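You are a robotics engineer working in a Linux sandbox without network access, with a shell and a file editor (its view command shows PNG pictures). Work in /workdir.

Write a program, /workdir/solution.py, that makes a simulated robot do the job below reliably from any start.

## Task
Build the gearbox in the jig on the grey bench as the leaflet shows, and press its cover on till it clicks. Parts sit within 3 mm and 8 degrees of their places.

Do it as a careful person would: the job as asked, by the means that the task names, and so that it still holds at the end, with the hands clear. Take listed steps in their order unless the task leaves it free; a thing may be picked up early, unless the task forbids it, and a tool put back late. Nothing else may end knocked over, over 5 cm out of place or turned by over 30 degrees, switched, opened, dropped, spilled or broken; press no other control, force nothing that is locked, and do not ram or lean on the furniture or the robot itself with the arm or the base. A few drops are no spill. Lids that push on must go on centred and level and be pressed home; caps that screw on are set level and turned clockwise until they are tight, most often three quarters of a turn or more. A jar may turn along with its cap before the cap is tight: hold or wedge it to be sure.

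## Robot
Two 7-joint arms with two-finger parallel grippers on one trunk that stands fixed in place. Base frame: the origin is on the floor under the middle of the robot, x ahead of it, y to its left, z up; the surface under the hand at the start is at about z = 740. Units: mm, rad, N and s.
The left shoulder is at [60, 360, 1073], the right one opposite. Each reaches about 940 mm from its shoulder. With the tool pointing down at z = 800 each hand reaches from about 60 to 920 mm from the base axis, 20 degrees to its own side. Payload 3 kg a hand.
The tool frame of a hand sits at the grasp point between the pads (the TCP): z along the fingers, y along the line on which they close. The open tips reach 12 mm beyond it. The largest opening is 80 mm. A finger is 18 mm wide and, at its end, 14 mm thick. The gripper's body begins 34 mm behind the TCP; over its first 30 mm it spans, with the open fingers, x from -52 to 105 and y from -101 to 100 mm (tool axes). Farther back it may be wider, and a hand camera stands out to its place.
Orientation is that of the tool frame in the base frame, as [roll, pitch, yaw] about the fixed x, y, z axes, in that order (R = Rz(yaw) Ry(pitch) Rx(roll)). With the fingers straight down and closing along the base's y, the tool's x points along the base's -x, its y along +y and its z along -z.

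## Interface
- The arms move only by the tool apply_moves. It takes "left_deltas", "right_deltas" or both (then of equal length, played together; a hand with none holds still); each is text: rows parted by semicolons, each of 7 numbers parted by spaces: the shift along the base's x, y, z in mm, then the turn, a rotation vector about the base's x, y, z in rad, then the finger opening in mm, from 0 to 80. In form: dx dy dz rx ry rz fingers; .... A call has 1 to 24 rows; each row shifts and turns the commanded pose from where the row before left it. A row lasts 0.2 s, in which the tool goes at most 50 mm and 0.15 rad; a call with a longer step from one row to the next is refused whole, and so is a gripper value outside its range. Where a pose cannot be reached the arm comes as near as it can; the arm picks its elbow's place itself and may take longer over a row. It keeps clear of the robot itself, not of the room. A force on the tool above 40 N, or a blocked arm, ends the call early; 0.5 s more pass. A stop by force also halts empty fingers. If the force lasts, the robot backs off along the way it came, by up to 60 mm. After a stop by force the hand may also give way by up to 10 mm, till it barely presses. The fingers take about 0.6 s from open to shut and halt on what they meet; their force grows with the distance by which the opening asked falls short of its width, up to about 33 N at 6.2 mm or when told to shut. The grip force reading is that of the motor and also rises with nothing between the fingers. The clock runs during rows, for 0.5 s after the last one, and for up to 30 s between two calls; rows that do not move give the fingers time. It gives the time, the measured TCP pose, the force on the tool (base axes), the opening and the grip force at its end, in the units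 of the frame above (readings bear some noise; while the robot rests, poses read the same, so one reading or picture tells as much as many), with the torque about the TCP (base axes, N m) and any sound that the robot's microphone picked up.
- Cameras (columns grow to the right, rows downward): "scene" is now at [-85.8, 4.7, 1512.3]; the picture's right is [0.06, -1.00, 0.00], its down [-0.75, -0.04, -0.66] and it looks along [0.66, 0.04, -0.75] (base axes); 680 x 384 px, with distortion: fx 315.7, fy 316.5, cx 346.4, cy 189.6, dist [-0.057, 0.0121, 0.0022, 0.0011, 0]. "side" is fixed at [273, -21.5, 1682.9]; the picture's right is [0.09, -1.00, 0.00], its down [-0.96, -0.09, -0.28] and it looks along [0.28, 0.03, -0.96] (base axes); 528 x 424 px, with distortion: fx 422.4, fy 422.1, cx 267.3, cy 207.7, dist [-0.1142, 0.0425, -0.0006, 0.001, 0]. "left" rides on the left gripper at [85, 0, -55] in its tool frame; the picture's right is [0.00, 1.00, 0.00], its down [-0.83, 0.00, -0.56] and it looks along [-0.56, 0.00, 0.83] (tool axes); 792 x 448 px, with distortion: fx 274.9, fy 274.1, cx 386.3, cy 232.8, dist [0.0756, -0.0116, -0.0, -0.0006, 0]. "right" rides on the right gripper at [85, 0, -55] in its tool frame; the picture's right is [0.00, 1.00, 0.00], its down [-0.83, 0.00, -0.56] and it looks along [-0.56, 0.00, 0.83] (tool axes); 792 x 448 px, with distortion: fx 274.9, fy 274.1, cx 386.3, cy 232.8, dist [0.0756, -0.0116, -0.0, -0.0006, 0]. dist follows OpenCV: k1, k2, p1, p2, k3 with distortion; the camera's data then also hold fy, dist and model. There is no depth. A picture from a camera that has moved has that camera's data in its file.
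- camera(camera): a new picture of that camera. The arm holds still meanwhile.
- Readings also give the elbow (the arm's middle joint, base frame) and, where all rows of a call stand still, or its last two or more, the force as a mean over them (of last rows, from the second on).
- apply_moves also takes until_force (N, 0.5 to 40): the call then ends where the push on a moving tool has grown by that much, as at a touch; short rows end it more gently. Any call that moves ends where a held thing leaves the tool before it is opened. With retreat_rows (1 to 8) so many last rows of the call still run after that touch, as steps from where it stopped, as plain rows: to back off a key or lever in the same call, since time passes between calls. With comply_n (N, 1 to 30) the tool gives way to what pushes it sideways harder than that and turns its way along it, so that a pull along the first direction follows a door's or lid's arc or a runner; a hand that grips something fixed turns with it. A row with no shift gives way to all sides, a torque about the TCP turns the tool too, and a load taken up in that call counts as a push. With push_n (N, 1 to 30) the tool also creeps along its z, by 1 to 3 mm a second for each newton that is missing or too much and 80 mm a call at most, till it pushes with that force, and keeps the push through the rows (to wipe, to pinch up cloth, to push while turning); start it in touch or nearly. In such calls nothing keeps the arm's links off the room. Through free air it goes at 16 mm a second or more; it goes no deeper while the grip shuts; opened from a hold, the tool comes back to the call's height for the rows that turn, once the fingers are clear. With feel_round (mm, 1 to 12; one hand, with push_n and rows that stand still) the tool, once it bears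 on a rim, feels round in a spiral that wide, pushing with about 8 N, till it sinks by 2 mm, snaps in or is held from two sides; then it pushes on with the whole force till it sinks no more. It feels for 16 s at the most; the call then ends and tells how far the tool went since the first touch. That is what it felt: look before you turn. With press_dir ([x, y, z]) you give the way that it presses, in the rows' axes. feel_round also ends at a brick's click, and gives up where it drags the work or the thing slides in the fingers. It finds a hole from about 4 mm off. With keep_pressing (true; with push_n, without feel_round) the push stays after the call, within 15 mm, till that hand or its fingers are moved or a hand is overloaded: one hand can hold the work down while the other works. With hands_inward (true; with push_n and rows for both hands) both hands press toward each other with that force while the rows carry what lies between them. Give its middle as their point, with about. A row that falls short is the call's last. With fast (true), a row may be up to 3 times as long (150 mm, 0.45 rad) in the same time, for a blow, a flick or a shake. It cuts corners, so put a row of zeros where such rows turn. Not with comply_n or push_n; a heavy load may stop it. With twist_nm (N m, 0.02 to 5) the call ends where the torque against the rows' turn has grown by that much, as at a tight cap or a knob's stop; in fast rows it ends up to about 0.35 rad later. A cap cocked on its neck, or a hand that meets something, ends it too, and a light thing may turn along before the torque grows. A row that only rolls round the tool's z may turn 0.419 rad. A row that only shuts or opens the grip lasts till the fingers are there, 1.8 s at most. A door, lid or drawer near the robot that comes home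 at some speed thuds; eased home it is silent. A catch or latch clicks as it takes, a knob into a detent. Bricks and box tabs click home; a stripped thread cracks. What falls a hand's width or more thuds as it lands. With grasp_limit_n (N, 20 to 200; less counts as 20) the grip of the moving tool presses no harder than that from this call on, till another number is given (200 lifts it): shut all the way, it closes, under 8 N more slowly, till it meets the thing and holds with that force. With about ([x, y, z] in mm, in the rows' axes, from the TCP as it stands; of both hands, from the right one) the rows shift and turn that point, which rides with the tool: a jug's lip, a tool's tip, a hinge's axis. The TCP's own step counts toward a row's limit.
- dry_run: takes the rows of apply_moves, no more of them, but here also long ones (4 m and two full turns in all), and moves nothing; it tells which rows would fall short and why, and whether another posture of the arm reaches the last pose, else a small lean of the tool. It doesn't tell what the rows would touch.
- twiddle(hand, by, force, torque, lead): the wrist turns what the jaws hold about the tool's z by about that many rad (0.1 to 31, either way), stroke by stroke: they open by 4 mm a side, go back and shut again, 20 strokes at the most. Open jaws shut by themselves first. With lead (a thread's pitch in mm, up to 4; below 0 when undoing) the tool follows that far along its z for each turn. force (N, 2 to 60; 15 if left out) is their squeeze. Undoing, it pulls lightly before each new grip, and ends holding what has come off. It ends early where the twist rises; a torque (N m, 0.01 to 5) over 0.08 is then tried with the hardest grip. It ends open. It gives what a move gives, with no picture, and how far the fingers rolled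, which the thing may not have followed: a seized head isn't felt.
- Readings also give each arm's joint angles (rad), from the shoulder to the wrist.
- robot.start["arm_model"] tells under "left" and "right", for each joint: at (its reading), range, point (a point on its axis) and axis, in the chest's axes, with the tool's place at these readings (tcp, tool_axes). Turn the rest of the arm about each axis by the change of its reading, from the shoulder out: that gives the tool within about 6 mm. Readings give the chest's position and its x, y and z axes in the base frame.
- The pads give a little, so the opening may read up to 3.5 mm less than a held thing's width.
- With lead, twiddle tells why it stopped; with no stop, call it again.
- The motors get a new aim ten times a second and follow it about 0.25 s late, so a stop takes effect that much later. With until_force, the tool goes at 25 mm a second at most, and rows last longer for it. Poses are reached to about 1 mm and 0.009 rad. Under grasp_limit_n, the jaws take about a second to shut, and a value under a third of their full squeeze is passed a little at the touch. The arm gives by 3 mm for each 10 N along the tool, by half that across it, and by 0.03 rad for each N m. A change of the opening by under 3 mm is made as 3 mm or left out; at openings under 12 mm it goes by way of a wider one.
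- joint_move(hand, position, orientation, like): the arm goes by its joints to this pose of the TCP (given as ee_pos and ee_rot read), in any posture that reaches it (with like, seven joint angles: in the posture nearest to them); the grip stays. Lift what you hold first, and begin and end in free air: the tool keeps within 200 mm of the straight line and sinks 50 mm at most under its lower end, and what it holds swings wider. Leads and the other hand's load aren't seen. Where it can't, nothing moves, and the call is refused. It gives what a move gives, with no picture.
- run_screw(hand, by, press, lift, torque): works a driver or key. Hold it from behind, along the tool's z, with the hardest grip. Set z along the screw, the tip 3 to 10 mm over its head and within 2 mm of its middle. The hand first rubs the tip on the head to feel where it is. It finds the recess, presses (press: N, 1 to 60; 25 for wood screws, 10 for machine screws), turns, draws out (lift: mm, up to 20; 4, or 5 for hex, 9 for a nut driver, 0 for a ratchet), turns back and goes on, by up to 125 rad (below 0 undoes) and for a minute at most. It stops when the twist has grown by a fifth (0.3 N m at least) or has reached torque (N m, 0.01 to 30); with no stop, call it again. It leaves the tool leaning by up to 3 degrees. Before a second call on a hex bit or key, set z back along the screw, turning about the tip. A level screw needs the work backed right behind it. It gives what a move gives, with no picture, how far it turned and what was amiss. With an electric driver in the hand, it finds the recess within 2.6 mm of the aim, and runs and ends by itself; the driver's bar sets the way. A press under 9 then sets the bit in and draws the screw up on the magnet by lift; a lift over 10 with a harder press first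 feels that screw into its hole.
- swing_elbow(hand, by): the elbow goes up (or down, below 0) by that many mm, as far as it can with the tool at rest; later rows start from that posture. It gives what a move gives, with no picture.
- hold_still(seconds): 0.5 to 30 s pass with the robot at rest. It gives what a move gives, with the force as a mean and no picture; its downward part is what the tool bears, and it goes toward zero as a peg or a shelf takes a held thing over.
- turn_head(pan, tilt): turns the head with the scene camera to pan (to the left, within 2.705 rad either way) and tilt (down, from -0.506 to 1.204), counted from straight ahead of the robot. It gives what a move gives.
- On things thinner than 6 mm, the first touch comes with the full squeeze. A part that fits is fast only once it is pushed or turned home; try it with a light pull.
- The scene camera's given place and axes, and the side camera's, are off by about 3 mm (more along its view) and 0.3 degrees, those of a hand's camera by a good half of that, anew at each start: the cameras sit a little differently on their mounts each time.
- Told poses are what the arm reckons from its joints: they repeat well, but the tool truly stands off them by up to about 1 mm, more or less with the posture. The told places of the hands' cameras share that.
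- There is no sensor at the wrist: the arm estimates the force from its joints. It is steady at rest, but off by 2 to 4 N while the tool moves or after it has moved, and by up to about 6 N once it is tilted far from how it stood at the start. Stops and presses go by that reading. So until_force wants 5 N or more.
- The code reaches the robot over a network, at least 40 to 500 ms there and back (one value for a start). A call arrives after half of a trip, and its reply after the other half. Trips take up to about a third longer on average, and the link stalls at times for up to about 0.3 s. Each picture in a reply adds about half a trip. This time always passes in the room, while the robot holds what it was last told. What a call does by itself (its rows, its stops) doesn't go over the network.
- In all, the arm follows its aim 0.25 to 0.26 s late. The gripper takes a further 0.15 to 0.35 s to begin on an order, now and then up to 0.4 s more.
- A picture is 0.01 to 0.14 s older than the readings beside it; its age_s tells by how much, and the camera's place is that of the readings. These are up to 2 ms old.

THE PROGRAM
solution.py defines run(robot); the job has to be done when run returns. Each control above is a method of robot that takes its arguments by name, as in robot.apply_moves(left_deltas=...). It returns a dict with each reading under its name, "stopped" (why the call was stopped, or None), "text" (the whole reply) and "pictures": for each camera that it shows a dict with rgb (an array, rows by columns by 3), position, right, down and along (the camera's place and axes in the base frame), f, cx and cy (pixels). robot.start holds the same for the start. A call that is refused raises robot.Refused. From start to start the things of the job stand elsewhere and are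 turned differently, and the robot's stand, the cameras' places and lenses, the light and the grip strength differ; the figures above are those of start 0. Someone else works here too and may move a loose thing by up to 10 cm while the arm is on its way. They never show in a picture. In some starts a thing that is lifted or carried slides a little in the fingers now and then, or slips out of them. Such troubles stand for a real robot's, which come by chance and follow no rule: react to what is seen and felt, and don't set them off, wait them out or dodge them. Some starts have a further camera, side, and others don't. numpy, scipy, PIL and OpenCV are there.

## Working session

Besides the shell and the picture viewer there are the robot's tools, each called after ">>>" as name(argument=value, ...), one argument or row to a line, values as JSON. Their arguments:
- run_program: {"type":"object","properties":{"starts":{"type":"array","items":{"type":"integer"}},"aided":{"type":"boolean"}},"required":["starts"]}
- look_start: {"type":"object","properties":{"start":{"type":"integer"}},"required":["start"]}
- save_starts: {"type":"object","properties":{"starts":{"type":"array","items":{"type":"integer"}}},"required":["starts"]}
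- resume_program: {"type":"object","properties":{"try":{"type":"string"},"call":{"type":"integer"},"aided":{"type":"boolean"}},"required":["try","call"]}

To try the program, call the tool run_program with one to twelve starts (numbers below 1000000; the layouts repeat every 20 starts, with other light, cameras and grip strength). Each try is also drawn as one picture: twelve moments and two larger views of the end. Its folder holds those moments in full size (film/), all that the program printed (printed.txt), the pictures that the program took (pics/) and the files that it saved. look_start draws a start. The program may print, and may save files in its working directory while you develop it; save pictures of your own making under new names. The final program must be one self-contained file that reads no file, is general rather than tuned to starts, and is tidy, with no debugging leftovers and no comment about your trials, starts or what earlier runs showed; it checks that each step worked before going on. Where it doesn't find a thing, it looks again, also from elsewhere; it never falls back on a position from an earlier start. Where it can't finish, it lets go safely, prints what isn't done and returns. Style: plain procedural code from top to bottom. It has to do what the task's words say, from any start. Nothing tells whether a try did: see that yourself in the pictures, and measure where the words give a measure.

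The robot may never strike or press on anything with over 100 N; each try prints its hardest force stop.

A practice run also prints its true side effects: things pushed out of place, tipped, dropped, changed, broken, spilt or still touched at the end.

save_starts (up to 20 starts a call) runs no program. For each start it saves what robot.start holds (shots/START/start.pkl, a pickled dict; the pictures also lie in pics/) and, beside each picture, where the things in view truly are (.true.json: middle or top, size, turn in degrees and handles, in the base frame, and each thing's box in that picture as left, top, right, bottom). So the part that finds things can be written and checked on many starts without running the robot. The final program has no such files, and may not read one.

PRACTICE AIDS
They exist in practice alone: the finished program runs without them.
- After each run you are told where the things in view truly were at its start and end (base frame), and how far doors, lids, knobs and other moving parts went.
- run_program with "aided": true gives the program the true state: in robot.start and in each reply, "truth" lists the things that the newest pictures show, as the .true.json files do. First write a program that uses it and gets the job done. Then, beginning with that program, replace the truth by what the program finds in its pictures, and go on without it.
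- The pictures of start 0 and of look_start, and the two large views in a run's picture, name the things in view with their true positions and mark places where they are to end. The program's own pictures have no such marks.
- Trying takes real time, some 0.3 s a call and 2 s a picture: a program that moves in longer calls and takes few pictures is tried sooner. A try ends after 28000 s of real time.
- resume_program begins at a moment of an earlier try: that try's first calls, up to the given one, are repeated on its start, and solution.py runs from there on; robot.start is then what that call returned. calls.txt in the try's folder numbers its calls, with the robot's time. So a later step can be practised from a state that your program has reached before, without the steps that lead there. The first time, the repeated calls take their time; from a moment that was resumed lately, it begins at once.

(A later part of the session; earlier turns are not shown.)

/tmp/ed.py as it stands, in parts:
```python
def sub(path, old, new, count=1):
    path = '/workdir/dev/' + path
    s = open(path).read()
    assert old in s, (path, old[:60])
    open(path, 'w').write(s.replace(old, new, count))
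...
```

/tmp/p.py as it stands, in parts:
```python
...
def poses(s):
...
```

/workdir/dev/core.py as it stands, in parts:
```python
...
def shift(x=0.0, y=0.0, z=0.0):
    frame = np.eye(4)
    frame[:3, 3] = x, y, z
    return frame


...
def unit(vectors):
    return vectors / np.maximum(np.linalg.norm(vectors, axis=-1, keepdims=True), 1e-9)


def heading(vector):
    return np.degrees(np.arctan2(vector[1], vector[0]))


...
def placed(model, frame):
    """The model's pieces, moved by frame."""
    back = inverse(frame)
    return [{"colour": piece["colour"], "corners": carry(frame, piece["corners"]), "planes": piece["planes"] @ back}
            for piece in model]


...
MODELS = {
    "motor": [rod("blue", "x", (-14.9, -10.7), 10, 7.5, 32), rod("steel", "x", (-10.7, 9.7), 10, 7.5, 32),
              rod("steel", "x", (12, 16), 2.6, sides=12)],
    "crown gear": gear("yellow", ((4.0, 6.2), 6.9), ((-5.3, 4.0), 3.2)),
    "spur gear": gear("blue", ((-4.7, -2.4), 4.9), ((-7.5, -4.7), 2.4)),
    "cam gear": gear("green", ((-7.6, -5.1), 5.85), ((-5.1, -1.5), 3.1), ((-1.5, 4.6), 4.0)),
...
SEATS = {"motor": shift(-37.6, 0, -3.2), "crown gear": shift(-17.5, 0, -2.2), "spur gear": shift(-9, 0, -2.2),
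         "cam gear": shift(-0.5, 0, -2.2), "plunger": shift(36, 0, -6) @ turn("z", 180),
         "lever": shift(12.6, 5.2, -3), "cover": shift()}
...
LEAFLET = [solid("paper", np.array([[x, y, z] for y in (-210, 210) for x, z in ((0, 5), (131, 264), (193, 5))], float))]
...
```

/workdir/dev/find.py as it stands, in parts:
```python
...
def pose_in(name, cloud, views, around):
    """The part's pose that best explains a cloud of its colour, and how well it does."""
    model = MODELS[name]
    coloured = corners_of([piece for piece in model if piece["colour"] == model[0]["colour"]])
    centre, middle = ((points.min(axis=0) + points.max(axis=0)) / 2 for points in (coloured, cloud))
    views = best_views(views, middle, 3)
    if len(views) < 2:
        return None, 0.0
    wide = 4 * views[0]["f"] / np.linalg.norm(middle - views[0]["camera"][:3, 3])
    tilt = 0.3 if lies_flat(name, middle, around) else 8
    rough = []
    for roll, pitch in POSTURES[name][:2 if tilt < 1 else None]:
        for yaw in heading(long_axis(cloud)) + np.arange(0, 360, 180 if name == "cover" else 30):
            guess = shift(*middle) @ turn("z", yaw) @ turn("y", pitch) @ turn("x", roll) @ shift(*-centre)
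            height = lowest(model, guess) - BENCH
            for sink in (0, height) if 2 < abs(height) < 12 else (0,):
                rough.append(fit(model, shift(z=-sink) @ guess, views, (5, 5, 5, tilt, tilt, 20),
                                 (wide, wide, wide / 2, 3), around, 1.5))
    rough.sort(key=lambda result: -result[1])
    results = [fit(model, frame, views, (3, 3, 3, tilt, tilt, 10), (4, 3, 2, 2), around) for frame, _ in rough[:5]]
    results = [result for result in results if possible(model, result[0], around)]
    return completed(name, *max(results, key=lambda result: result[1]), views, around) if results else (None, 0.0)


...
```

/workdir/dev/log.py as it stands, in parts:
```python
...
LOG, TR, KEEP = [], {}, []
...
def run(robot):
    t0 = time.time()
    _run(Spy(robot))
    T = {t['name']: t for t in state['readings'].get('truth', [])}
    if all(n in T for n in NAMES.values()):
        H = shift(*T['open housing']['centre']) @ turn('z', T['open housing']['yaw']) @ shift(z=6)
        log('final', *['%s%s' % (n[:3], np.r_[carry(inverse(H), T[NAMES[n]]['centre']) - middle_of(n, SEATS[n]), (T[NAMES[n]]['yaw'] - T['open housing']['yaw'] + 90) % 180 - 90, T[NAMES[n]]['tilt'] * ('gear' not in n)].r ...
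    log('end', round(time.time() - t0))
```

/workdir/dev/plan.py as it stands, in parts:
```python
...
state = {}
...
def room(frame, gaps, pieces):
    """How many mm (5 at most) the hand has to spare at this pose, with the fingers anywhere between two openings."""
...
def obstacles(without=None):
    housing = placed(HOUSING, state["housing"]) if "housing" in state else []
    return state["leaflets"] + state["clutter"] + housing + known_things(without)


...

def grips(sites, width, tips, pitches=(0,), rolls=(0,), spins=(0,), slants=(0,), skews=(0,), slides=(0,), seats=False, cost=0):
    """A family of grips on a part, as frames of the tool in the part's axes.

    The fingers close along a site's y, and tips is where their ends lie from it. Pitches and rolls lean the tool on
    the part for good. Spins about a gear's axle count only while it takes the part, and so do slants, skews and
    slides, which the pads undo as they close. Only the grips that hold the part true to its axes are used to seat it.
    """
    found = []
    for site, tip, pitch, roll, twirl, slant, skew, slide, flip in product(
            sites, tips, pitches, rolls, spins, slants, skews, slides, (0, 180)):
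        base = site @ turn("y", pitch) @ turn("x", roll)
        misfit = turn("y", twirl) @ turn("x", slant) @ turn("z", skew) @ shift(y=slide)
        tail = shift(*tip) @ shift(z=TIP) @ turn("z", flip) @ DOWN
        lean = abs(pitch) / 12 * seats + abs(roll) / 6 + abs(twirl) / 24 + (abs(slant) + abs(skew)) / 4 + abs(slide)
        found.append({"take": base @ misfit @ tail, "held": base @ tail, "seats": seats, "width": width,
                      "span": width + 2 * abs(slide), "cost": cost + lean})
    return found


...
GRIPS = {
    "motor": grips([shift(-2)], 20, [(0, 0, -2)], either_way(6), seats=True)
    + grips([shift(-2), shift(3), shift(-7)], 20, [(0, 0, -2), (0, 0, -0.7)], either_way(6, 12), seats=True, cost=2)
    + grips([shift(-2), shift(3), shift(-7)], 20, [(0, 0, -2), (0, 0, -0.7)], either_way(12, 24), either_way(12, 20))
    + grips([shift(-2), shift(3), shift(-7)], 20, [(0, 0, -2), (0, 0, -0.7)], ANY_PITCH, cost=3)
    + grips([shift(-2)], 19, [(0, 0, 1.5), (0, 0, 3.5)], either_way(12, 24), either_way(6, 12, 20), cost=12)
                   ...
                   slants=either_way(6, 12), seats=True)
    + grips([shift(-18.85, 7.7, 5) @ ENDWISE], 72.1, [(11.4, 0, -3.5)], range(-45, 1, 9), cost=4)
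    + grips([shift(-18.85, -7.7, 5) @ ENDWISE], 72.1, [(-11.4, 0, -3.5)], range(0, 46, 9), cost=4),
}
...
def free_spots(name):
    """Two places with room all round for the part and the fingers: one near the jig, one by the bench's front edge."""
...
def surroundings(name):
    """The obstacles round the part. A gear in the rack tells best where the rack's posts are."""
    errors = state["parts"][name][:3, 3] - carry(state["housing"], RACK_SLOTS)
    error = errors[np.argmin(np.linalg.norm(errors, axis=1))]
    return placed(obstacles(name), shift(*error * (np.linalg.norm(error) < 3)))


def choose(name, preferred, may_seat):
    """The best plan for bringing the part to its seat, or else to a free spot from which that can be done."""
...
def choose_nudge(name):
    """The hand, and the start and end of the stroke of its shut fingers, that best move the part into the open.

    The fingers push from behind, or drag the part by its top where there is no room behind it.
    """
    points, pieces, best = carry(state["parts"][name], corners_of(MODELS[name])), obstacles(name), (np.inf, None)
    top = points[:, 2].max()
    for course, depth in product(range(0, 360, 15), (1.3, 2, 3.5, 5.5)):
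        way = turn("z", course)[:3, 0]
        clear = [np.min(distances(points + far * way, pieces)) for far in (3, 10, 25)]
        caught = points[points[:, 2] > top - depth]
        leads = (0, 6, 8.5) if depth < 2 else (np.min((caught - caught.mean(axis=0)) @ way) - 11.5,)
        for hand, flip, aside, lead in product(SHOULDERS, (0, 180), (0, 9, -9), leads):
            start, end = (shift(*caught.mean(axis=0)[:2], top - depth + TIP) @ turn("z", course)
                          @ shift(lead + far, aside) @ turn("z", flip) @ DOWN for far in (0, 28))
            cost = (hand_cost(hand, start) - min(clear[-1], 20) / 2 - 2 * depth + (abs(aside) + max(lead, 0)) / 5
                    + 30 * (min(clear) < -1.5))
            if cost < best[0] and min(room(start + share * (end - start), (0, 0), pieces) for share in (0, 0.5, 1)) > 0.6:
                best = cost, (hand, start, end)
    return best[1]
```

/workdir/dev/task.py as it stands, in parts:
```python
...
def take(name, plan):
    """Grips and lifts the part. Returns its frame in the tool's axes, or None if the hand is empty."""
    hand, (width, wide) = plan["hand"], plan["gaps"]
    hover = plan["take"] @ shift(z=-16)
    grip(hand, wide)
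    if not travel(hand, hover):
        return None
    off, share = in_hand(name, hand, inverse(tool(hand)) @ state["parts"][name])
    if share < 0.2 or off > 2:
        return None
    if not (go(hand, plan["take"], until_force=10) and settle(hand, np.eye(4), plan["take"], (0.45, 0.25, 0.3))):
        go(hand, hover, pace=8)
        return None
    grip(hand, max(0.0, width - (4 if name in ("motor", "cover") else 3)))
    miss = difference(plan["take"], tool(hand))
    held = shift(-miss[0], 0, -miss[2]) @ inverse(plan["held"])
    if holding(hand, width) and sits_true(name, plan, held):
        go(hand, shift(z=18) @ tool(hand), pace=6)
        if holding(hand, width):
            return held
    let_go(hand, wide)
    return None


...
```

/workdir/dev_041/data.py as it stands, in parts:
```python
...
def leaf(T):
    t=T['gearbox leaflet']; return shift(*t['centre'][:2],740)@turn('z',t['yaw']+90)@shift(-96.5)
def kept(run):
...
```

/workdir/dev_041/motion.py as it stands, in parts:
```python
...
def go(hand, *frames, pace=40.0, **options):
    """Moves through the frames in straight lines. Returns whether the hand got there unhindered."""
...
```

```bash
cd /tmp; cat ed.py; cat > e.py <<'E'
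from ed import *
sub('plan.py', '''def grips(sites, width, tips, pitches=(0,), rolls=(0,), spins=(0,), slants=(0,), skews=(0,), slides=(0,), seats=False, cost=0):''',
'''def grips(sites, width, tips, pitches=(0,), rolls=(0,), spins=(0,), slants=(0,), skews=(0,), slides=(0,),
          aside=0, seats=False, cost=0):''')
sub('plan.py', '''    slides, which the pads undo as they close. Only the grips that hold the part true to its axes are used to seat it.
''', '''    slides, which the pads undo as they close. The fingers come down so far aside, along x, where they would graze
    the part. Only the grips that hold the part true to its axes are used to seat it.
''')
sub('plan.py', '''        found.append({"take": base @ misfit @ tail, "held": base @ tail, "seats": seats, "width": width,
                      "span": width + 2 * abs(slide), "cost": cost + lean})''',
'''        found.append({"take": base @ misfit @ tail, "held": base @ tail, "aside": aside if flip else -aside,
                      "seats": seats, "width": width, "span": width + 2 * abs(slide), "cost": cost + lean})''')
sub('plan.py', '''[(11.4, 0, -3.5)], range(-45, 1, 9), cost=4)''', '''[(11.4, 0, -3.5)], range(-36, 1, 9), aside=3, cost=4)''')
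sub('plan.py', '''[(-11.4, 0, -3.5)], range(0, 46, 9), cost=4)''', '''[(-11.4, 0, -3.5)], range(0, 37, 9), aside=-3, cost=4)''')
sub('plan.py', '''    top = points[:, 2].max()
''', '''    top, inward = points[:, 2].max(), unit(free_spots(name)[0] - points[:, :2].mean(axis=0))
''')
sub('plan.py', '''                    + 30 * (min(clear) < -1.5))''', '''                    - 4 * way[:2] @ inward + 30 * (min(clear) < -1.5))''')
sub('task.py', '''    hover = plan["take"] @ shift(z=-16)
''', '''    beside = plan["take"] @ shift(plan["aside"])
    hover = beside @ shift(z=-16)
''')
sub('task.py', '''go(hand, plan["take"], until_force=10) and settle''', '''go(hand, beside, until_force=10) and settle''')
sub('task.py', '''        if len(views) < 2:
            break
        if in_housing''', '''        if len(views) < 2:
            yaw = 0 if yaw else 45
            continue
        if in_housing''')
E
python e.py; cd /workdir; sh build.sh; cat > /tmp/q2.py <<'E'
import sys; sys.path.insert(0,'/workdir/dev')
from data import *
import time
exec(open('/workdir/dev/find.py').read())
exec(open('/workdir/dev/plan.py').read())
np.set_printoptions(precision=1,suppress=True,linewidth=200)
def descr(F): return '%s yaw %d tilt %d/%d'%(F[:3,3],heading(F[:3,1])-90,np.degrees(np.arcsin(F[2,0])),np.degrees(np.arcsin(F[2,1])))
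for a in sys.argv[1:]:
    run,c=a.split(':'); k=[k for k in kept(run) if k['call']==int(c)][-1]; n=k['name']; H=k['housing']
    L=placed(LEAFLET,leaf(k['truth'])@shift(-3)) if 'gearbox leaflet' in k['truth'] else []
    state.update(housing=H,edge=H[0,3]-368,doubts=[],clutter=[],leaflets=L,parts=dict(k['parts'])); state['parts'][n]=k['frame']
    t0=time.time(); p=choose(n,None,True); t1=time.time()
    print(a,n,'%.1fs'%(t1-t0),p and ('%.1f'%p['cost'],p['gaps'],descr(p['take']),'room %.1f'%room(p['take'],p['gaps'],obstacles(n)), (p['take']@shift(p['aside']))[:3,3]))
    s=choose_nudge(n); print('   nudge %.1fs'%(time.time()-t1),s and (descr(s[1]),(s[2]-s[1])[:2,3]), 'part',k['frame'][:3,3])
E
mv /tmp/q2.py /tmp/q.py; OMP_NUM_THREADS=1 python /tmp/q.py 055_start72:432 055_start72:457 055_start72:475 055_start72:566 031_start49:398 2>&1 | tail -12; cat /tmp/p.py
```

```text
def sub(path, old, new, count=1):
    path = '/workdir/dev/' + path
    s = open(path).read()
    assert old in s, (path, old[:60])
    open(path, 'w').write(s.replace(old, new, count))
def between(path, start, end, new):
    path = '/workdir/dev/' + path
    s = open(path).read()
    i = s.index(start); j = s.index(end, i)
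    open(path, 'w').write(s[:i] + new + s[j:])
055_start72:432 cover 0.1s ('20.2', (72.1, 78.1), '[ 791.2 -116.6  766.6] yaw 0 tilt -18/0', 'room 2.1', array([ 794. , -116.6,  767.6]))
   nudge 0.4s ('[ 744.8 -185.5  765.9] yaw 45 tilt 0/0', array([19.8, 19.8])) part [ 775.3 -135.4  750. ]
055_start72:457 cover 0.1s ('20.8', (72.1, 78.1), '[ 783.8 -119.2  768.7] yaw -182 tilt 35/0', 'room 2.6', array([ 786.3, -119.4,  770.4]))
   nudge 0.2s ('[ 746.2 -197.8  766. ] yaw 59 tilt 0/0', array([14. , 24.2])) part [ 770.8 -137.3  750.1]
055_start72:475 cover 0.1s ('20.8', (72.1, 78.1), '[ 782.4 -119.2  768.9] yaw -183 tilt 35/0', 'room 2.7', array([ 784.9, -119.3,  770.6]))
   nudge 0.3s ('[ 744.7 -197.8  766.1] yaw 59 tilt 0/0', array([14. , 24.2])) part [ 769.4 -137.2  750.2]
055_start72:566 cover 0.0s None
   nudge 0.5s ('[ 735.7 -131.8  766.2] yaw -30 tilt 0/0', array([ 24.2, -14. ])) part [ 785.3 -139.5  746.1]
031_start49:398 cover 0.1s ('20.2', (72.1, 78.1), '[703.4 -17.4 754.6] yaw -4 tilt 0/0', 'room 2.4', array([700.4, -17.1, 754.6]))
   nudge 0.3s ('[679.4  11.5 757.3] yaw -59 tilt 0/0', array([ 14. , -24.2])) part [720.9 -37.8 741.3]
import sys; sys.path.insert(0,'/workdir/dev')
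from data import *
import time
exec(open('/workdir/dev/find.py').read())
exec(open('/workdir/dev/plan.py').read())
import os
def poses(s):
    f=f'/tmp/poses{s}.pkl'
    if not os.path.exists(f):
        V,T,S,C=load2(s); H=tframe(T,'housing'); P={}
        for n in MODELS:
            c=np.array(T[NAMES[n]]['centre'])
            r=find_part(n,C[n],c[:2],(75,75) if n=='cover' else (35,35),placed(KIT+WALLS,H))
            P[n]=r[0][0] if r[0][1]>.46 else tframe(T,n)
            if r[0][1]<.55: print('low',s,n,r[0][1])
        pickle.dump((H,leaf(T),P),open(f,'wb'))
    return pickle.load(open(f,'rb'))
def descr(F): 
    return 'yaw %d tilt %d/%d'%(heading(F[:3,1])-90,np.degrees(np.arcsin(F[2,0])),np.degrees(np.arcsin(F[2,1])))
if __name__=='__main__':
  for s in map(int,sys.argv[1:]):
    H,L,P=poses(s)
    state['housing']=H
    state["edge"]=H[0,3]-368; state['doubts']=[]; state['clutter']=[]; state['leaflets']=placed(LEAFLET,L@shift(-3))+placed([block('',(315,900),(-120,135),(-20,16))],H)
    state['parts']={n:(f@spin([0,np.arctan2(f[2,0],f[2,2]),0]) if "gear" in n else f) for n,f in P.items()}
    out=[]; t0=time.time()
    for n in MODELS:
        p=choose(n,None,True)
        if p is None: out.append(f'\n    {n}: NONE')
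        elif not p['seats'] or p['cost']>9: out.append(f"\n    {n}: {'seat' if p['seats'] else 'RELAY'} {p['cost']:.1f} {p['hand']} w{p['gaps']} take {descr(p['take'])} room {room(p['take'],p['gaps'],obstacles(n)):.1f} strain {strain(p['hand'],p['take']):.2f} put {p['put'][:3,3].round()} {descr(p['put'])}")
        state['parts'][n]=H@SEATS[n]
    print(s,round(time.time()-t0,1),''.join(out),flush=True)
```

```bash
cd /tmp; cat > e.py <<'E'
from ed import *
sub('plan.py', '''    top, inward = points[:, 2].max(), unit(free_spots(name)[0] - points[:, :2].mean(axis=0))
''', '''    top, behind_jig = points[:, 2].max(), points[:, 0].mean() - state["housing"][0, 3]
''')
sub('plan.py', '''                    - 4 * way[:2] @ inward + 30 * (min(clear) < -1.5))''', '''                    + max(0.0, behind_jig / 2 + 12 * way[0]) + 30 * (min(clear) < -1.5))''')
E
python e.py; cd /workdir; sh build.sh; OMP_NUM_THREADS=1 python /tmp/q.py 055_start72:432 055_start72:457 055_start72:475 055_start72:566 031_start49:398 2>&1 | tail -12; OMP_NUM_THREADS=1 python /tmp/p.py 0 1 2 3 4 5 6 7 8 9 10 11 12 13 14 15 16 17 18 19 2>&1 | grep -E "^[0-9]|cover|NONE" | cut -c1-150
```

```text
055_start72:432 cover 0.1s ('20.2', (72.1, 78.1), '[ 791.2 -116.6  766.6] yaw 0 tilt -18/0', 'room 2.1', array([ 794. , -116.6,  767.6]))
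   nudge 0.5s ('[ 775.3 -150.8  770.1] yaw 0 tilt 0/0', array([-28.,   0.])) part [ 775.3 -135.4  750. ]
055_start72:457 cover 0.1s ('20.8', (72.1, 78.1), '[ 783.8 -119.2  768.7] yaw -182 tilt 35/0', 'room 2.6', array([ 786.3, -119.4,  770.4]))
   nudge 0.3s ('[ 770.5 -144.8  770.2] yaw 0 tilt 0/0', array([-28.,   0.])) part [ 770.8 -137.3  750.1]
055_start72:475 cover 0.1s ('20.8', (72.1, 78.1), '[ 782.4 -119.2  768.9] yaw -183 tilt 35/0', 'room 2.7', array([ 784.9, -119.3,  770.6]))
   nudge 0.3s ('[ 769.  -144.7  770.3] yaw 0 tilt 0/0', array([-28.,   0.])) part [ 769.4 -137.2  750.2]
055_start72:566 cover 0.0s None
   nudge 0.5s ('[ 778.  -121.1  770.4] yaw 0 tilt 0/0', array([-28.,   0.])) part [ 785.3 -139.5  746.1]
031_start49:398 cover 0.1s ('20.2', (72.1, 78.1), '[703.4 -17.4 754.6] yaw -4 tilt 0/0', 'room 2.4', array([700.4, -17.1, 754.6]))
   nudge 0.4s ('[719.5 -53.1 761.5] yaw -30 tilt 0/0', array([-24.2,  14. ])) part [720.9 -37.8 741.3]
0 0.7 
1 1.0 
2 1.0 
3 0.7 
4 1.3 
    cover: RELAY 26.2 right w(72.1, 78.1) take yaw 0 tilt -6/0 room 1.0 strain 0.12 put [491.  49. 759.] yaw 0 tilt -27/0
5 2.1 
6 3.5 
    cover: RELAY 20.0 right w(72.1, 78.1) take yaw 2 tilt -8/0 room 2.2 strain 0.00 put [445.  -1. 756.] yaw 0 tilt -9/0
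7 0.8 
8 0.9 
    cover: RELAY 20.0 right w(72.1, 78.1) take yaw 0 tilt 8/0 room 2.1 strain 0.00 put [409.  -1. 756.] yaw 0 tilt 8/0
9 0.7 
    cover: RELAY 20.4 right w(72.1, 78.1) take yaw -184 tilt 27/0 room 3.0 strain 0.00 put [441.  49. 758.] yaw -180 tilt 26/0
10 3.3 
11 1.1 
12 0.9 
    cover: RELAY 20.2 right w(72.1, 78.1) take yaw 0 tilt -19/0 room 3.1 strain 0.00 put [543.  49. 757.] yaw 0 tilt -18/0
13 1.2 
14 0.8 
15 0.9 
16 1.6 
17 2.1 
    cover: RELAY 20.2 right w(72.1, 78.1) take yaw -12 tilt 17/0 room 2.1 strain 0.00 put [ 411. -101.  757.] yaw 0 tilt 17/0
18 0.9 
    cover: RELAY 20.5 right w(72.1, 78.1) take yaw -4 tilt -18/0 room 2.4 strain 0.18 put [493.  -1. 757.] yaw 0 tilt -18/0
19 0.9 
    cover: NONE
```

```bash
cd /tmp; grep -n "cover" /workdir/runs/055_start79/log.txt | cut -c1-200 | head; cat > t.py <<'E'
from p import *
H,L,P=poses(19); print(P['cover'].round(2))
state['housing']=H
state["edge"]=H[0,3]-368; state['doubts']=[]; state['clutter']=[]; state['leaflets']=placed(LEAFLET,L@shift(-3))
state['parts']={n:H@SEATS[n] for n in MODELS}; state['parts']['cover']=P['cover']
pieces=surroundings('cover')
for h in GRIPS['cover']:
    if h['width']>70:
        T=P['cover']@h['take']; print(descr(T),T[:3,3].round(1),round(room(T,(72.1,75.6),pieces),2),round(room(T,(72.1,75.6),state['leaflets']),2))
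E
OMP_NUM_THREADS=1 python t.py; OMP_NUM_THREADS=1 python q.py 055_start79:459
```

```text
61: 459  598 look cover right ['1.04'] at [ 693.  -185.9  746.2] moved [-0.2  1.2 -1.2  0.1  0.   0. ] T[ 0.7  1.1 -0.3] y-94 t30 H [615.3 -19.3 760.7]
62: 461  598 plan cover right RELAY c27.6 (72.1, 78.1) take [ 712.1 -168.4  758.2] y-3 p-15 r0 put [442.6  -1.1 759.9] y0 p-29 r0 drop -16.4
66: 498  640 look cover right ['1.02'] at [424.6 -20.2 740.5] moved [-1.3 -2.  -4.7 16.2  0.7 -2.4] T[ 0.4  0.2 -1.2] y-92 t0 H [614.3 -19.4 760.4]
67: 500  640 plan cover right seat c0.0 (24, 30) take [424.6 -17.3 756. ] y87 p0 r0 put [614.3 -16.4 779.9] y89 p0 r0 drop 4.0
71: 546  689 look cover right ['0.96'] SEAT [-0.  -0.2  0.9 -1.   0.5 -0.3] T[ 0.8  0.4 -0.1] y-90 t0 H [614.3 -19.4 760.4]
[[  -0.07    0.86    0.5   694.07]
 [  -1.     -0.05   -0.04 -185.43]
 [  -0.     -0.5     0.86  747.46]
 [   0.      0.      0.      1.  ]]
yaw -3 tilt -5/0 [ 714.9 -168.   757.6] -6.61 -6.61
yaw -183 tilt 5/0 [ 714.9 -168.   757.6] -10.79 -10.79
yaw -3 tilt 3/0 [ 716.3 -168.   755.9] -6.69 -6.69
yaw -183 tilt -3/0 [ 716.3 -168.   755.9] -10.92 -10.92
yaw -3 tilt 12/0 [ 717.4 -168.1  753.9] -16.62 -16.62
yaw -183 tilt -12/0 [ 717.4 -168.1  753.9] -16.62 -16.62
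yaw -3 tilt 21/0 [ 718.1 -168.1  751.8] -35.85 -35.85
yaw -183 tilt -21/0 [ 718.1 -168.1  751.8] -35.85 -35.85
yaw -3 tilt 30/0 [ 718.6 -168.2  749.6] -5.63 -5.63
yaw -183 tilt -30/0 [ 718.6 -168.2  749.6] -11.89 -11.89
yaw -3 tilt 30/0 [ 685.6 -166.1  768.8] -25.36 -25.36
yaw -183 tilt -30/0 [ 685.6 -166.1  768.8] -25.36 -25.36
yaw -3 tilt 39/0 [ 687.7 -166.2  769.5] -41.66 -41.66
yaw -183 tilt -39/0 [ 687.7 -166.2  769.5] -10.18 -10.18
yaw -3 tilt 48/0 [ 689.9 -166.4  769.9] -41.77 -41.77
yaw -183 tilt -48/0 [ 689.9 -166.4  769.9] -27.17 -27.17
yaw -3 tilt 57/0 [ 692.1 -166.5  769.9] -41.99 -41.99
yaw -183 tilt -57/0 [ 692.1 -166.5  769.9] -43.23 -43.23
yaw -3 tilt 66/0 [ 694.3 -166.7  769.6] -7.0 -7.0
yaw -183 tilt -66/0 [ 694.3 -166.7  769.6] -57.96 -57.96
055_start79:459 cover 0.1s None
   nudge 0.3s ('[ 705.4 -205.3  766.3] yaw 0 tilt 0/0', array([-28.,   0.])) part [ 693.  -185.9  746.2]
```

```bash
cd /tmp; cat > e.py <<'E'
from ed import *
sub('plan.py', 'range(-36, 1, 9)', 'range(-45, 1, 9)')
sub('plan.py', 'range(0, 37, 9)', 'range(0, 46, 9)')
sub('log.py', '''    T = {t['name']: t for t in state['readings'].get('truth', [])}
''', '''    T = dict(TR); T.update({t['name']: t for t in state['readings'].get('truth', [])})
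''')
E
python e.py; cd /workdir; sh build.sh; OMP_NUM_THREADS=1 python /tmp/q.py 055_start79:459
```

```text
055_start79:459 cover 0.1s ('28.2', (72.1, 78.1), '[ 712.1 -168.4  758.2] yaw -3 tilt -15/0', 'room 3.8', array([ 715. , -168.6,  759.1]))
   nudge 0.3s ('[ 705.4 -205.3  766.3] yaw 0 tilt 0/0', array([-28.,   0.])) part [ 693.  -185.9  746.2]
```

>>> run_program(
  starts=[84,85,86,87,88,89,90,91,92,93,94,95],
  aided=true,
)

```text
start 84: the program ran to its end; ended at 664 s after 492 calls; force stops 0; side effects: gb cam is still touched; picture: runs/063_start84/film.png
truly, at the start (base frame, mm): pinion motor middle [583.0, 64.0, 748.0], turned 60.0 degrees; yellow crown gear middle [549.0, -114.0, 745.0], turned 71.0 degrees; blue spur gear middle [625.0, 247.0, 760.0], turned -90.0 degrees; green cam gear middle [625.0, 163.0, 760.0], turned -90.0 degrees; white plunger middle [625.0, -110.0, 757.0], turned 90.0 degrees; black lever middle [684.0, -160.0, 747.0], turned 144.0 degrees; labelled cover middle [745.0, -130.0, 750.0], turned -91.0 degrees; pond disc middle [650.0, -355.0, 754.0], turned -90.0 degrees; open housing middle [665.0, 30.0, 754.0], turned -90.0 degrees; orange fish middle [780.0, -310.0, 759.0], turned -140.0 degrees; orange fish middle [780.0, -354.0, 759.0], turned -90.0 degrees
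truly, at the end (base frame, mm): pinion motor middle [664.0, 68.0, 757.0], turned -90.0 degrees; yellow crown gear middle [665.0, 48.0, 758.0], turned -90.0 degrees; blue spur gear middle [665.0, 39.0, 758.0], turned -89.0 degrees; green cam gear middle [397.0, 468.0, 994.0], turned 0.0 degrees; white plunger middle [625.0, -110.0, 757.0], turned 90.0 degrees; black lever middle [684.0, -160.0, 747.0], turned 144.0 degrees; labelled cover middle [745.0, -130.0, 750.0], turned -91.0 degrees; game motor middle [616.0, -731.0, 748.0], turned -4.0 degrees; game tub middle [665.0, -569.0, 755.0], turned -90.0 degrees
Not finished: the cam gear is not in its place.

start 85: the program ran to its end; ended at 883 s after 546 calls; force stops 0; side effects: none; picture: runs/063_start85/film.png
truly, at the start (base frame, mm): pinion motor middle [494.0, 156.0, 748.0], turned 74.0 degrees; yellow crown gear middle [521.0, -63.0, 745.0], turned -56.0 degrees; blue spur gear middle [575.0, 197.0, 760.0], turned -90.0 degrees; green cam gear middle [575.0, 113.0, 760.0], turned -90.0 degrees; white plunger middle [575.0, -160.0, 757.0], turned 90.0 degrees; black lever middle [575.0, 44.0, 746.0], turned -133.0 degrees; labelled cover middle [631.0, -186.0, 744.0], turned -94.0 degrees; open housing middle [615.0, -20.0, 754.0], turned -90.0 degrees; pond disc middle [600.0, -405.0, 754.0], turned -90.0 degrees; orange fish middle [730.0, -360.0, 759.0], turned -140.0 degrees; orange fish middle [730.0, -404.0, 759.0], turned -90.0 degrees; gearbox leaflet middle [839.0, -17.0, 873.0], turned -94.0 degrees; orange fish middle [730.0, -448.0, 759.0], turned -40.0 degrees
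truly, at the end (base frame, mm): pinion motor middle [615.0, 18.0, 757.0], turned -91.0 degrees; yellow crown gear middle [615.0, -3.0, 758.0], turned -90.0 degrees; blue spur gear middle [615.0, -11.0, 758.0], turned -90.0 degrees; green cam gear middle [615.0, -20.0, 758.0], turned -90.0 degrees; white plunger middle [615.0, -55.0, 754.0], turned 93.0 degrees; black lever middle [620.0, -37.0, 757.0], turned -90.0 degrees; labelled cover middle [615.0, -19.0, 764.0], turned -91.0 degrees; game tub middle [615.0, -620.0, 755.0], turned -90.0 degrees; game motor middle [566.0, -781.0, 748.0], turned -4.0 degrees; pond disc middle [600.0, -405.0, 754.0], turned -90.0 degrees; purple fish middle [730.0, -580.0, 759.0], turned -15.0 degrees; purple fish middle [730.0, -536.0, 759.0], turned -65.0 degrees
The gearbox is built and its cover has clicked.

start 86: the program ran to its end; ended at 1013 s after 739 calls; force stops 0; side effects: none; picture: runs/063_start86/film.png
truly, at the start (base frame, mm): pinion motor middle [504.0, 156.0, 748.0], turned 102.0 degrees; yellow crown gear middle [735.0, 118.0, 745.0], turned 48.0 degrees; blue spur gear middle [575.0, 197.0, 760.0], turned -90.0 degrees; green cam gear middle [575.0, 113.0, 760.0], turned -90.0 degrees; white plunger middle [575.0, -160.0, 757.0], turned 90.0 degrees; black lever middle [664.0, -25.0, 743.0], turned -146.0 degrees; labelled cover middle [739.0, -158.0, 744.0], turned -88.0 degrees; orange fish middle [730.0, -360.0, 759.0], turned -140.0 degrees; orange fish middle [730.0, -404.0, 759.0], turned -90.0 degrees; pond disc middle [600.0, -405.0, 754.0], turned -90.0 degrees; orange fish middle [730.0, -448.0, 759.0], turned -40.0 degrees; gearbox leaflet middle [892.0,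 -61.0, 873.0], turned -88.0 degrees; open housing middle [615.0, -20.0, 754.0], turned -90.0 degrees; purple fish middle [730.0, -492.0, 759.0], turned -115.0 degrees; purple fish middle [730.0, -536.0, 759.0], turned -65.0 degrees
truly, at the end (base frame, mm): pinion motor middle [615.0, 18.0, 757.0], turned -90.0 degrees; yellow crown gear middle [615.0, -2.0, 758.0], turned -90.0 degrees; blue spur gear middle [616.0, -10.0, 758.0], turned -89.0 degrees; green cam gear middle [616.0, -18.0, 758.0], turned -90.0 degrees; white plunger middle [615.0, -56.0, 754.0], turned 90.0 degrees; black lever middle [621.0, -37.0, 757.0], turned -90.0 degrees; labelled cover middle [615.0, -19.0, 764.0], turned -90.0 degrees; game tub middle [615.0, -619.0, 755.0], turned -90.0 degrees; game motor middle [566.0, -781.0, 748.0], turned -4.0 degrees; pond disc middle [600.0, -405.0, 754.0], turned -90.0 degrees; purple fish middle [730.0, -580.0, 759.0], turned -15.0 degrees; purple fish middle [730.0, -536.0, 759.0], turned -65.0 degrees
The gearbox is built and its cover has clicked.

start 87: the program ran to its end; ended at 866 s after 624 calls; force stops 0; side effects: none; picture: runs/063_start87/film.png
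truly, at the start (base frame, mm): pinion motor middle [540.0, 194.0, 748.0], turned 160.0 degrees; yellow crown gear middle [727.0, 16.0, 745.0], turned 161.0 degrees; blue spur gear middle [575.0, 97.0, 760.0], turned -90.0 degrees; green cam gear middle [575.0, 13.0, 760.0], turned -90.0 degrees; white plunger middle [575.0, -260.0, 757.0], turned 90.0 degrees; black lever middle [682.0, -77.0, 747.0], turned -20.0 degrees; labelled cover middle [628.0, -328.0, 744.0], turned -96.0 degrees; open housing middle [615.0, -120.0, 754.0], turned -90.0 degrees; pond disc middle [600.0, -505.0, 754.0], turned -90.0 degrees; orange fish middle [730.0, -460.0, 759.0], turned -140.0 degrees
truly, at the end (base frame, mm): pinion motor middle [616.0, -83.0, 757.0], turned -90.0 degrees; yellow crown gear middle [615.0, -102.0, 758.0], turned -91.0 degrees; blue spur gear middle [615.0, -110.0, 758.0], turned -90.0 degrees; green cam gear middle [615.0, -119.0, 758.0], turned -91.0 degrees; white plunger middle [615.0, -156.0, 754.0], turned 90.0 degrees; black lever middle [621.0, -138.0, 757.0], turned -90.0 degrees; labelled cover middle [615.0, -120.0, 764.0], turned -90.0 degrees; pond disc middle [600.0, -505.0, 754.0], turned -90.0 degrees; game tub middle [615.0, -719.0, 755.0], turned -90.0 degrees; game motor middle [566.0, -881.0, 748.0], turned -4.0 degrees; purple fish middle [730.0, -592.0, 759.0], turned -115.0 degrees; purple fish middle [730.0, -636.0, 759.0], turned -65.0 degrees; orange fish middle [730.0, -548.0, 759.0], turned -40.0 degrees
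The gearbox is built and its cover has clicked.

start 88: the program ran to its end; ended at 900 s after 622 calls; force stops 0; side effects: none; picture: runs/063_start88/film.png
truly, at the start (base frame, mm): pinion motor middle [679.0, -17.0, 748.0], turned -135.0 degrees; yellow crown gear middle [714.0, 106.0, 745.0], turned 156.0 degrees; blue spur gear middle [575.0, 197.0, 760.0], turned -90.0 degrees; green cam gear middle [575.0, 113.0, 760.0], turned -90.0 degrees; white plunger middle [575.0, -160.0, 757.0], turned 90.0 degrees; black lever middle [625.0, -215.0, 747.0], turned -122.0 degrees; labelled cover middle [736.0, -196.0, 744.0], turned -90.0 degrees; open housing middle [615.0, -20.0, 754.0], turned -90.0 degrees; pond disc middle [600.0, -405.0, 754.0], turned -90.0 degrees; orange fish middle [730.0, -360.0, 759.0], turned -140.0 degrees; orange fish middle [730.0, -404.0, 759.0], turned -90.0 degrees; orange fish middle [730.0, -448.0, 759.0], turned -40.0 degrees; purple fish middle [730.0, -492.0, 759.0], turned -115.0 degrees; gearbox leaflet middle [890.0, -53.0, 873.0], turned -89.0 degrees; purple fish middle [730.0, -536.0, 759.0], turned -65.0 degrees
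truly, at the end (base frame, mm): pinion motor middle [615.0, 17.0, 757.0], turned -90.0 degrees; yellow crown gear middle [615.0, -2.0, 758.0], turned -90.0 degrees; green cam gear middle [616.0, -19.0, 758.0], turned 89.0 degrees; white plunger middle [615.0, -57.0, 754.0], turned 90.0 degrees; black lever middle [621.0, -37.0, 757.0], turned -89.0 degrees; labelled cover middle [615.0, -19.0, 764.0], turned -90.0 degrees; game tub middle [615.0, -620.0, 755.0], turned -90.0 degrees; game motor middle [566.0, -781.0, 748.0], turned -4.0 degrees; pond disc middle [600.0, -405.0, 754.0], turned -90.0 degrees; purple fish middle [730.0, -580.0, 759.0], turned -15.0 degrees; purple fish middle [730.0, -536.0, 759.0], turned -65.0 degrees
The gearbox is built and its cover has clicked.

start 89: the program ran to its end; ended at 598 s after 488 calls; force stops 0; side effects: none; picture: runs/063_start89/film.png
truly, at the start (base frame, mm): pinion motor middle [442.0, 298.0, 748.0], turned -120.0 degrees; yellow crown gear middle [737.0, 90.0, 745.0], turned 13.0 degrees; blue spur gear middle [575.0, 247.0, 760.0], turned -90.0 degrees; green cam gear middle [575.0, 163.0, 760.0], turned -90.0 degrees; white plunger middle [575.0, -110.0, 757.0], turned 90.0 degrees; black lever middle [498.0, 99.0, 747.0], turned -109.0 degrees; labelled cover middle [720.0, -37.0, 744.0], turned -95.0 degrees; orange fish middle [730.0, -310.0, 759.0], turned -140.0 degrees; pond disc middle [600.0, -355.0, 754.0], turned -90.0 degrees; open housing middle [615.0, 30.0, 754.0], turned -90.0 degrees; orange fish middle [730.0, -354.0, 759.0], turned -90.0 degrees; orange fish middle [730.0, -398.0, 759.0], turned -40.0 degrees; gearbox leaflet middle [883.0, 18.0, 873.0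], turned -97.0 degrees; purple fish middle [730.0, -442.0, 759.0], turned -115.0 degrees
truly, at the end (base frame, mm): pinion motor middle [616.0, 68.0, 757.0], turned -91.0 degrees; yellow crown gear middle [614.0, 48.0, 758.0], turned -90.0 degrees; green cam gear middle [615.0, 30.0, 758.0], turned -88.0 degrees; white plunger middle [615.0, -6.0, 754.0], turned 90.0 degrees; labelled cover middle [615.0, 30.0, 764.0], turned -90.0 degrees; game motor middle [566.0, -731.0, 748.0], turned -4.0 degrees; game tub middle [615.0, -569.0, 755.0], turned -90.0 degrees; pond disc middle [600.0, -355.0, 754.0], turned -90.0 degrees; purple fish middle [730.0, -530.0, 759.0], turned -15.0 degrees
The gearbox is built and its cover has clicked.

start 90: the program ran to its end; ended at 1025 s after 586 calls; force stops 0; side effects: none; picture: runs/063_start90/film.png
truly, at the start (base frame, mm): pinion motor middle [597.0, 108.0, 748.0], turned -96.0 degrees; yellow crown gear middle [783.0, 163.0, 745.0], turned 127.0 degrees; blue spur gear middle [675.0, 297.0, 760.0], turned -90.0 degrees; green cam gear middle [675.0, 213.0, 760.0], turned -90.0 degrees; white plunger middle [675.0, -60.0, 757.0], turned 90.0 degrees; black lever middle [699.0, -123.0, 747.0], turned 87.0 degrees; labelled cover middle [737.0, -106.0, 744.0], turned -83.0 degrees; open housing middle [715.0, 80.0, 754.0], turned -90.0 degrees; pond disc middle [700.0, -305.0, 754.0], turned -90.0 degrees; orange fish middle [830.0, -260.0, 759.0], turned -140.0 degrees
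truly, at the end (base frame, mm): pinion motor middle [715.0, 118.0, 757.0], turned -91.0 degrees; yellow crown gear middle [715.0, 99.0, 758.0], turned -90.0 degrees; blue spur gear middle [716.0, 90.0, 758.0], turned -91.0 degrees; green cam gear middle [716.0, 82.0, 758.0], turned -90.0 degrees; white plunger middle [715.0, 45.0, 754.0], turned 90.0 degrees; black lever middle [721.0, 63.0, 757.0], turned -90.0 degrees; labelled cover middle [715.0, 81.0, 764.0], turned -90.0 degrees; game motor middle [666.0, -680.0, 748.0], turned -4.0 degrees; game tub middle [715.0, -519.0, 755.0], turned -90.0 degrees
The gearbox is built and its cover has clicked.

start 91: the program ran to its end; ended at 851 s after 512 calls; force stops 0; side effects: none; picture: runs/063_start91/film.png
truly, at the start (base frame, mm): pinion motor middle [700.0, 174.0, 748.0], turned -172.0 degrees; yellow crown gear middle [600.0, 126.0, 745.0], turned 139.0 degrees; blue spur gear middle [625.0, 247.0, 760.0], turned -90.0 degrees; green cam gear middle [625.0, 163.0, 760.0], turned -90.0 degrees; white plunger middle [625.0, -110.0, 757.0], turned 90.0 degrees; black lever middle [715.0, 5.0, 747.0], turned 1.0 degrees; labelled cover middle [673.0, -185.0, 744.0], turned -96.0 degrees; pond disc middle [650.0, -355.0, 754.0], turned -90.0 degrees; open housing middle [665.0, 30.0, 754.0], turned -90.0 degrees; gearbox leaflet middle [896.0, 80.0, 873.0], turned -96.0 degrees; orange fish middle [780.0, -310.0, 759.0], turned -140.0 degrees; orange fish middle [780.0, -354.0, 759.0], turned -90.0 degrees; orange fish middle [780.0, -398.0, 759.0], turned -40.0 degrees
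truly, at the end (base frame, mm): pinion motor middle [666.0, 68.0, 757.0], turned -92.0 degrees; yellow crown gear middle [665.0, 48.0, 758.0], turned -89.0 degrees; blue spur gear middle [665.0, 39.0, 758.0], turned -91.0 degrees; green cam gear middle [666.0, 31.0, 758.0], turned -89.0 degrees; white plunger middle [664.0, -6.0, 754.0], turned 99.0 degrees; black lever middle [670.0, 13.0, 757.0], turned -94.0 degrees; labelled cover middle [665.0, 30.0, 764.0], turned -93.0 degrees; game motor middle [616.0, -731.0, 748.0], turned -4.0 degrees; game tub middle [665.0, -570.0, 755.0], turned -90.0 degrees
The gearbox is built and its cover has clicked.

start 92: the program ran to its end; ended at 806 s after 563 calls; force stops 0; side effects: none; picture: runs/063_start92/film.png
truly, at the start (base frame, mm): pinion motor middle [715.0, 307.0, 748.0], turned -58.0 degrees; yellow crown gear middle [587.0, -59.0, 745.0], turned -1.0 degrees; blue spur gear middle [675.0, 247.0, 760.0], turned -90.0 degrees; green cam gear middle [675.0, 163.0, 760.0], turned -90.0 degrees; white plunger middle [675.0, -110.0, 757.0], turned 90.0 degrees; black lever middle [717.0, -75.0, 747.0], turned -14.0 degrees; labelled cover middle [775.0, -135.0, 754.0], turned -90.0 degrees; pond disc middle [700.0, -355.0, 754.0], turned -90.0 degrees
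truly, at the end (base frame, mm): pinion motor middle [715.0, 67.0, 757.0], turned -90.0 degrees; yellow crown gear middle [715.0, 48.0, 758.0], turned -90.0 degrees; blue spur gear middle [715.0, 38.0, 758.0], turned -90.0 degrees; green cam gear middle [715.0, 30.0, 758.0], turned 90.0 degrees; white plunger middle [715.0, -7.0, 754.0], turned 90.0 degrees; black lever middle [720.0, 12.0, 757.0], turned -90.0 degrees; labelled cover middle [715.0, 30.0, 764.0], turned -90.0 degrees; game motor middle [666.0, -731.0, 748.0], turned -4.0 degrees; game tub middle [715.0, -570.0, 755.0], turned -90.0 degrees
The gearbox is built and its cover has clicked.

start 93: the program ran to its end; ended at 827 s after 500 calls; force stops 0; side effects: none; picture: runs/063_start93/film.png
truly, at the start (base frame, mm): pinion motor middle [678.0, 113.0, 748.0], turned 133.0 degrees; yellow crown gear middle [719.0, -94.0, 745.0], turned 68.0 degrees; blue spur gear middle [575.0, 197.0, 760.0], turned -90.0 degrees; green cam gear middle [575.0, 113.0, 760.0], turned -90.0 degrees; white plunger middle [575.0, -160.0, 757.0], turned 90.0 degrees; black lever middle [634.0, -180.0, 747.0], turned 36.0 degrees; labelled cover middle [675.0, -185.0, 754.0], turned -90.0 degrees; pond disc middle [600.0, -405.0, 754.0], turned -90.0 degrees; orange fish middle [730.0, -360.0, 759.0], turned -140.0 degrees; orange fish middle [730.0, -404.0, 759.0], turned -90.0 degrees; open housing middle [615.0, -20.0, 754.0], turned -90.0 degrees; orange fish middle [730.0, -448.0, 759.0], turned -40.0 degrees; gearbox leaflet middle [877.0, -17.0, 873.0], turned -98.0 degrees; purple fish middle [730.0, -492.0, 759.0], turned -115.0 degrees; purple fish middle [730.0, -536.0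, 759.0], turned -65.0 degrees; purple fish middle [730.0, -580.0, 759.0], turned -15.0 degrees
truly, at the end (base frame, mm): pinion motor middle [616.0, 18.0, 757.0], turned -89.0 degrees; yellow crown gear middle [615.0, -2.0, 758.0], turned -90.0 degrees; blue spur gear middle [615.0, -10.0, 758.0], turned -88.0 degrees; green cam gear middle [615.0, -18.0, 758.0], turned -90.0 degrees; white plunger middle [615.0, -55.0, 754.0], turned 90.0 degrees; black lever middle [621.0, -37.0, 757.0], turned -90.0 degrees; labelled cover middle [615.0, -19.0, 764.0], turned -90.0 degrees; game tub middle [615.0, -619.0, 755.0], turned -90.0 degrees; game motor middle [566.0, -781.0, 748.0], turned -4.0 degrees; pond disc middle [600.0, -405.0, 754.0], turned -90.0 degrees; purple fish middle [730.0, -580.0, 759.0], turned -15.0 degrees; purple fish middle [730.0, -536.0, 759.0], turned -65.0 degrees
The gearbox is built and its cover has clicked.

start 94: the program ran to its end; ended at 747 s after 580 calls; force stops 0; side effects: none; picture: runs/063_start94/film.png
truly, at the start (base frame, mm): pinion motor middle [515.0, 96.0, 748.0], turned -17.0 degrees; yellow crown gear middle [548.0, -153.0, 746.0], turned 128.0 degrees; blue spur gear middle [575.0, 197.0, 760.0], turned -90.0 degrees; green cam gear middle [575.0, 113.0, 760.0], turned -90.0 degrees; white plunger middle [575.0, -160.0, 757.0], turned 90.0 degrees; black lever middle [513.0, -240.0, 747.0], turned 118.0 degrees; labelled cover middle [675.0, -185.0, 754.0], turned -90.0 degrees; orange fish middle [730.0, -360.0, 759.0], turned -140.0 degrees; pond disc middle [600.0, -405.0, 754.0], turned -90.0 degrees; orange fish middle [730.0, -404.0, 759.0], turned -90.0 degrees;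 orange fish middle [730.0, -448.0, 759.0], turned -40.0 degrees; purple fish middle [730.0, -492.0, 759.0], turned -115.0 degrees; purple fish middle [730.0, -536.0, 759.0], turned -65.0 degrees; gearbox leaflet middle [854.0, -62.0, 873.0], turned -78.0 degrees; open housing middle [615.0, -20.0, 754.0], turned -90.0 degrees; purple fish middle [730.0, -580.0, 759.0], turned -15.0 degrees
truly, at the end (base frame, mm): pinion motor middle [615.0, 17.0, 757.0], turned -91.0 degrees; yellow crown gear middle [615.0, -2.0, 758.0], turned -90.0 degrees; green cam gear middle [615.0, -20.0, 758.0], turned -90.0 degrees; white plunger middle [614.0, -55.0, 754.0], turned 92.0 degrees; black lever middle [620.0, -38.0, 757.0], turned -91.0 degrees; labelled cover middle [615.0, -20.0, 764.0], turned -91.0 degrees; game tub middle [615.0, -620.0, 755.0], turned -90.0 degrees; game motor middle [566.0, -781.0, 748.0], turned -4.0 degrees; pond disc middle [600.0, -405.0, 754.0], turned -90.0 degrees; purple fish middle [730.0, -580.0, 759.0], turned -15.0 degrees; purple fish middle [730.0, -536.0, 759.0], turned -65.0 degrees
The gearbox is built and its cover has clicked.

start 95: the program ran to its end; ended at 820 s after 515 calls; force stops 0; side effects: none; picture: runs/063_start95/film.png
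truly, at the start (base frame, mm): pinion motor middle [518.0, -28.0, 748.0], turned 33.0 degrees; yellow crown gear middle [649.0, 150.0, 745.0], turned 37.0 degrees; blue spur gear middle [575.0, 197.0, 760.0], turned -90.0 degrees; green cam gear middle [575.0, 113.0, 760.0], turned -90.0 degrees; white plunger middle [575.0, -160.0, 757.0], turned 90.0 degrees; black lever middle [543.0, -69.0, 747.0], turned -176.0 degrees; labelled cover middle [676.0, -181.0, 754.0], turned -93.0 degrees; open housing middle [615.0, -20.0, 754.0], turned -90.0 degrees; pond disc middle [600.0, -405.0, 754.0], turned -90.0 degrees; orange fish middle [730.0, -360.0, 759.0], turned -140.0 degrees; orange fish middle [730.0, -404.0, 759.0], turned -90.0 degrees; orange fish middle [730.0, -448.0, 759.0], turned -40.0 degrees; gearbox leaflet middle [850.0, -94.0, 873.0], turned -87.0 degrees; purple fish middle [730.0, -492.0, 759.0], turned -115.0 degrees
truly, at the end (base frame, mm): pinion motor middle [615.0, 18.0, 757.0], turned -89.0 degrees; yellow crown gear middle [615.0, -2.0, 758.0], turned -90.0 degrees; blue spur gear middle [616.0, -10.0, 758.0], turned -91.0 degrees; green cam gear middle [616.0, -19.0, 758.0], turned -89.0 degrees; white plunger middle [614.0, -56.0, 754.0], turned 92.0 degrees; black lever middle [620.0, -37.0, 757.0], turned -91.0 degrees; labelled cover middle [615.0, -19.0, 764.0], turned -89.0 degrees; game tub middle [615.0, -619.0, 755.0], turned -90.0 degrees; game motor middle [566.0, -781.0, 748.0], turned -4.0 degrees; pond disc middle [600.0, -405.0, 754.0], turned -90.0 degrees; purple fish middle [730.0, -580.0, 759.0], turned -15.0 degrees; purple fish middle [730.0, -536.0, 759.0], turned -65.0 degrees
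The gearbox is built and its cover has clicked.
```

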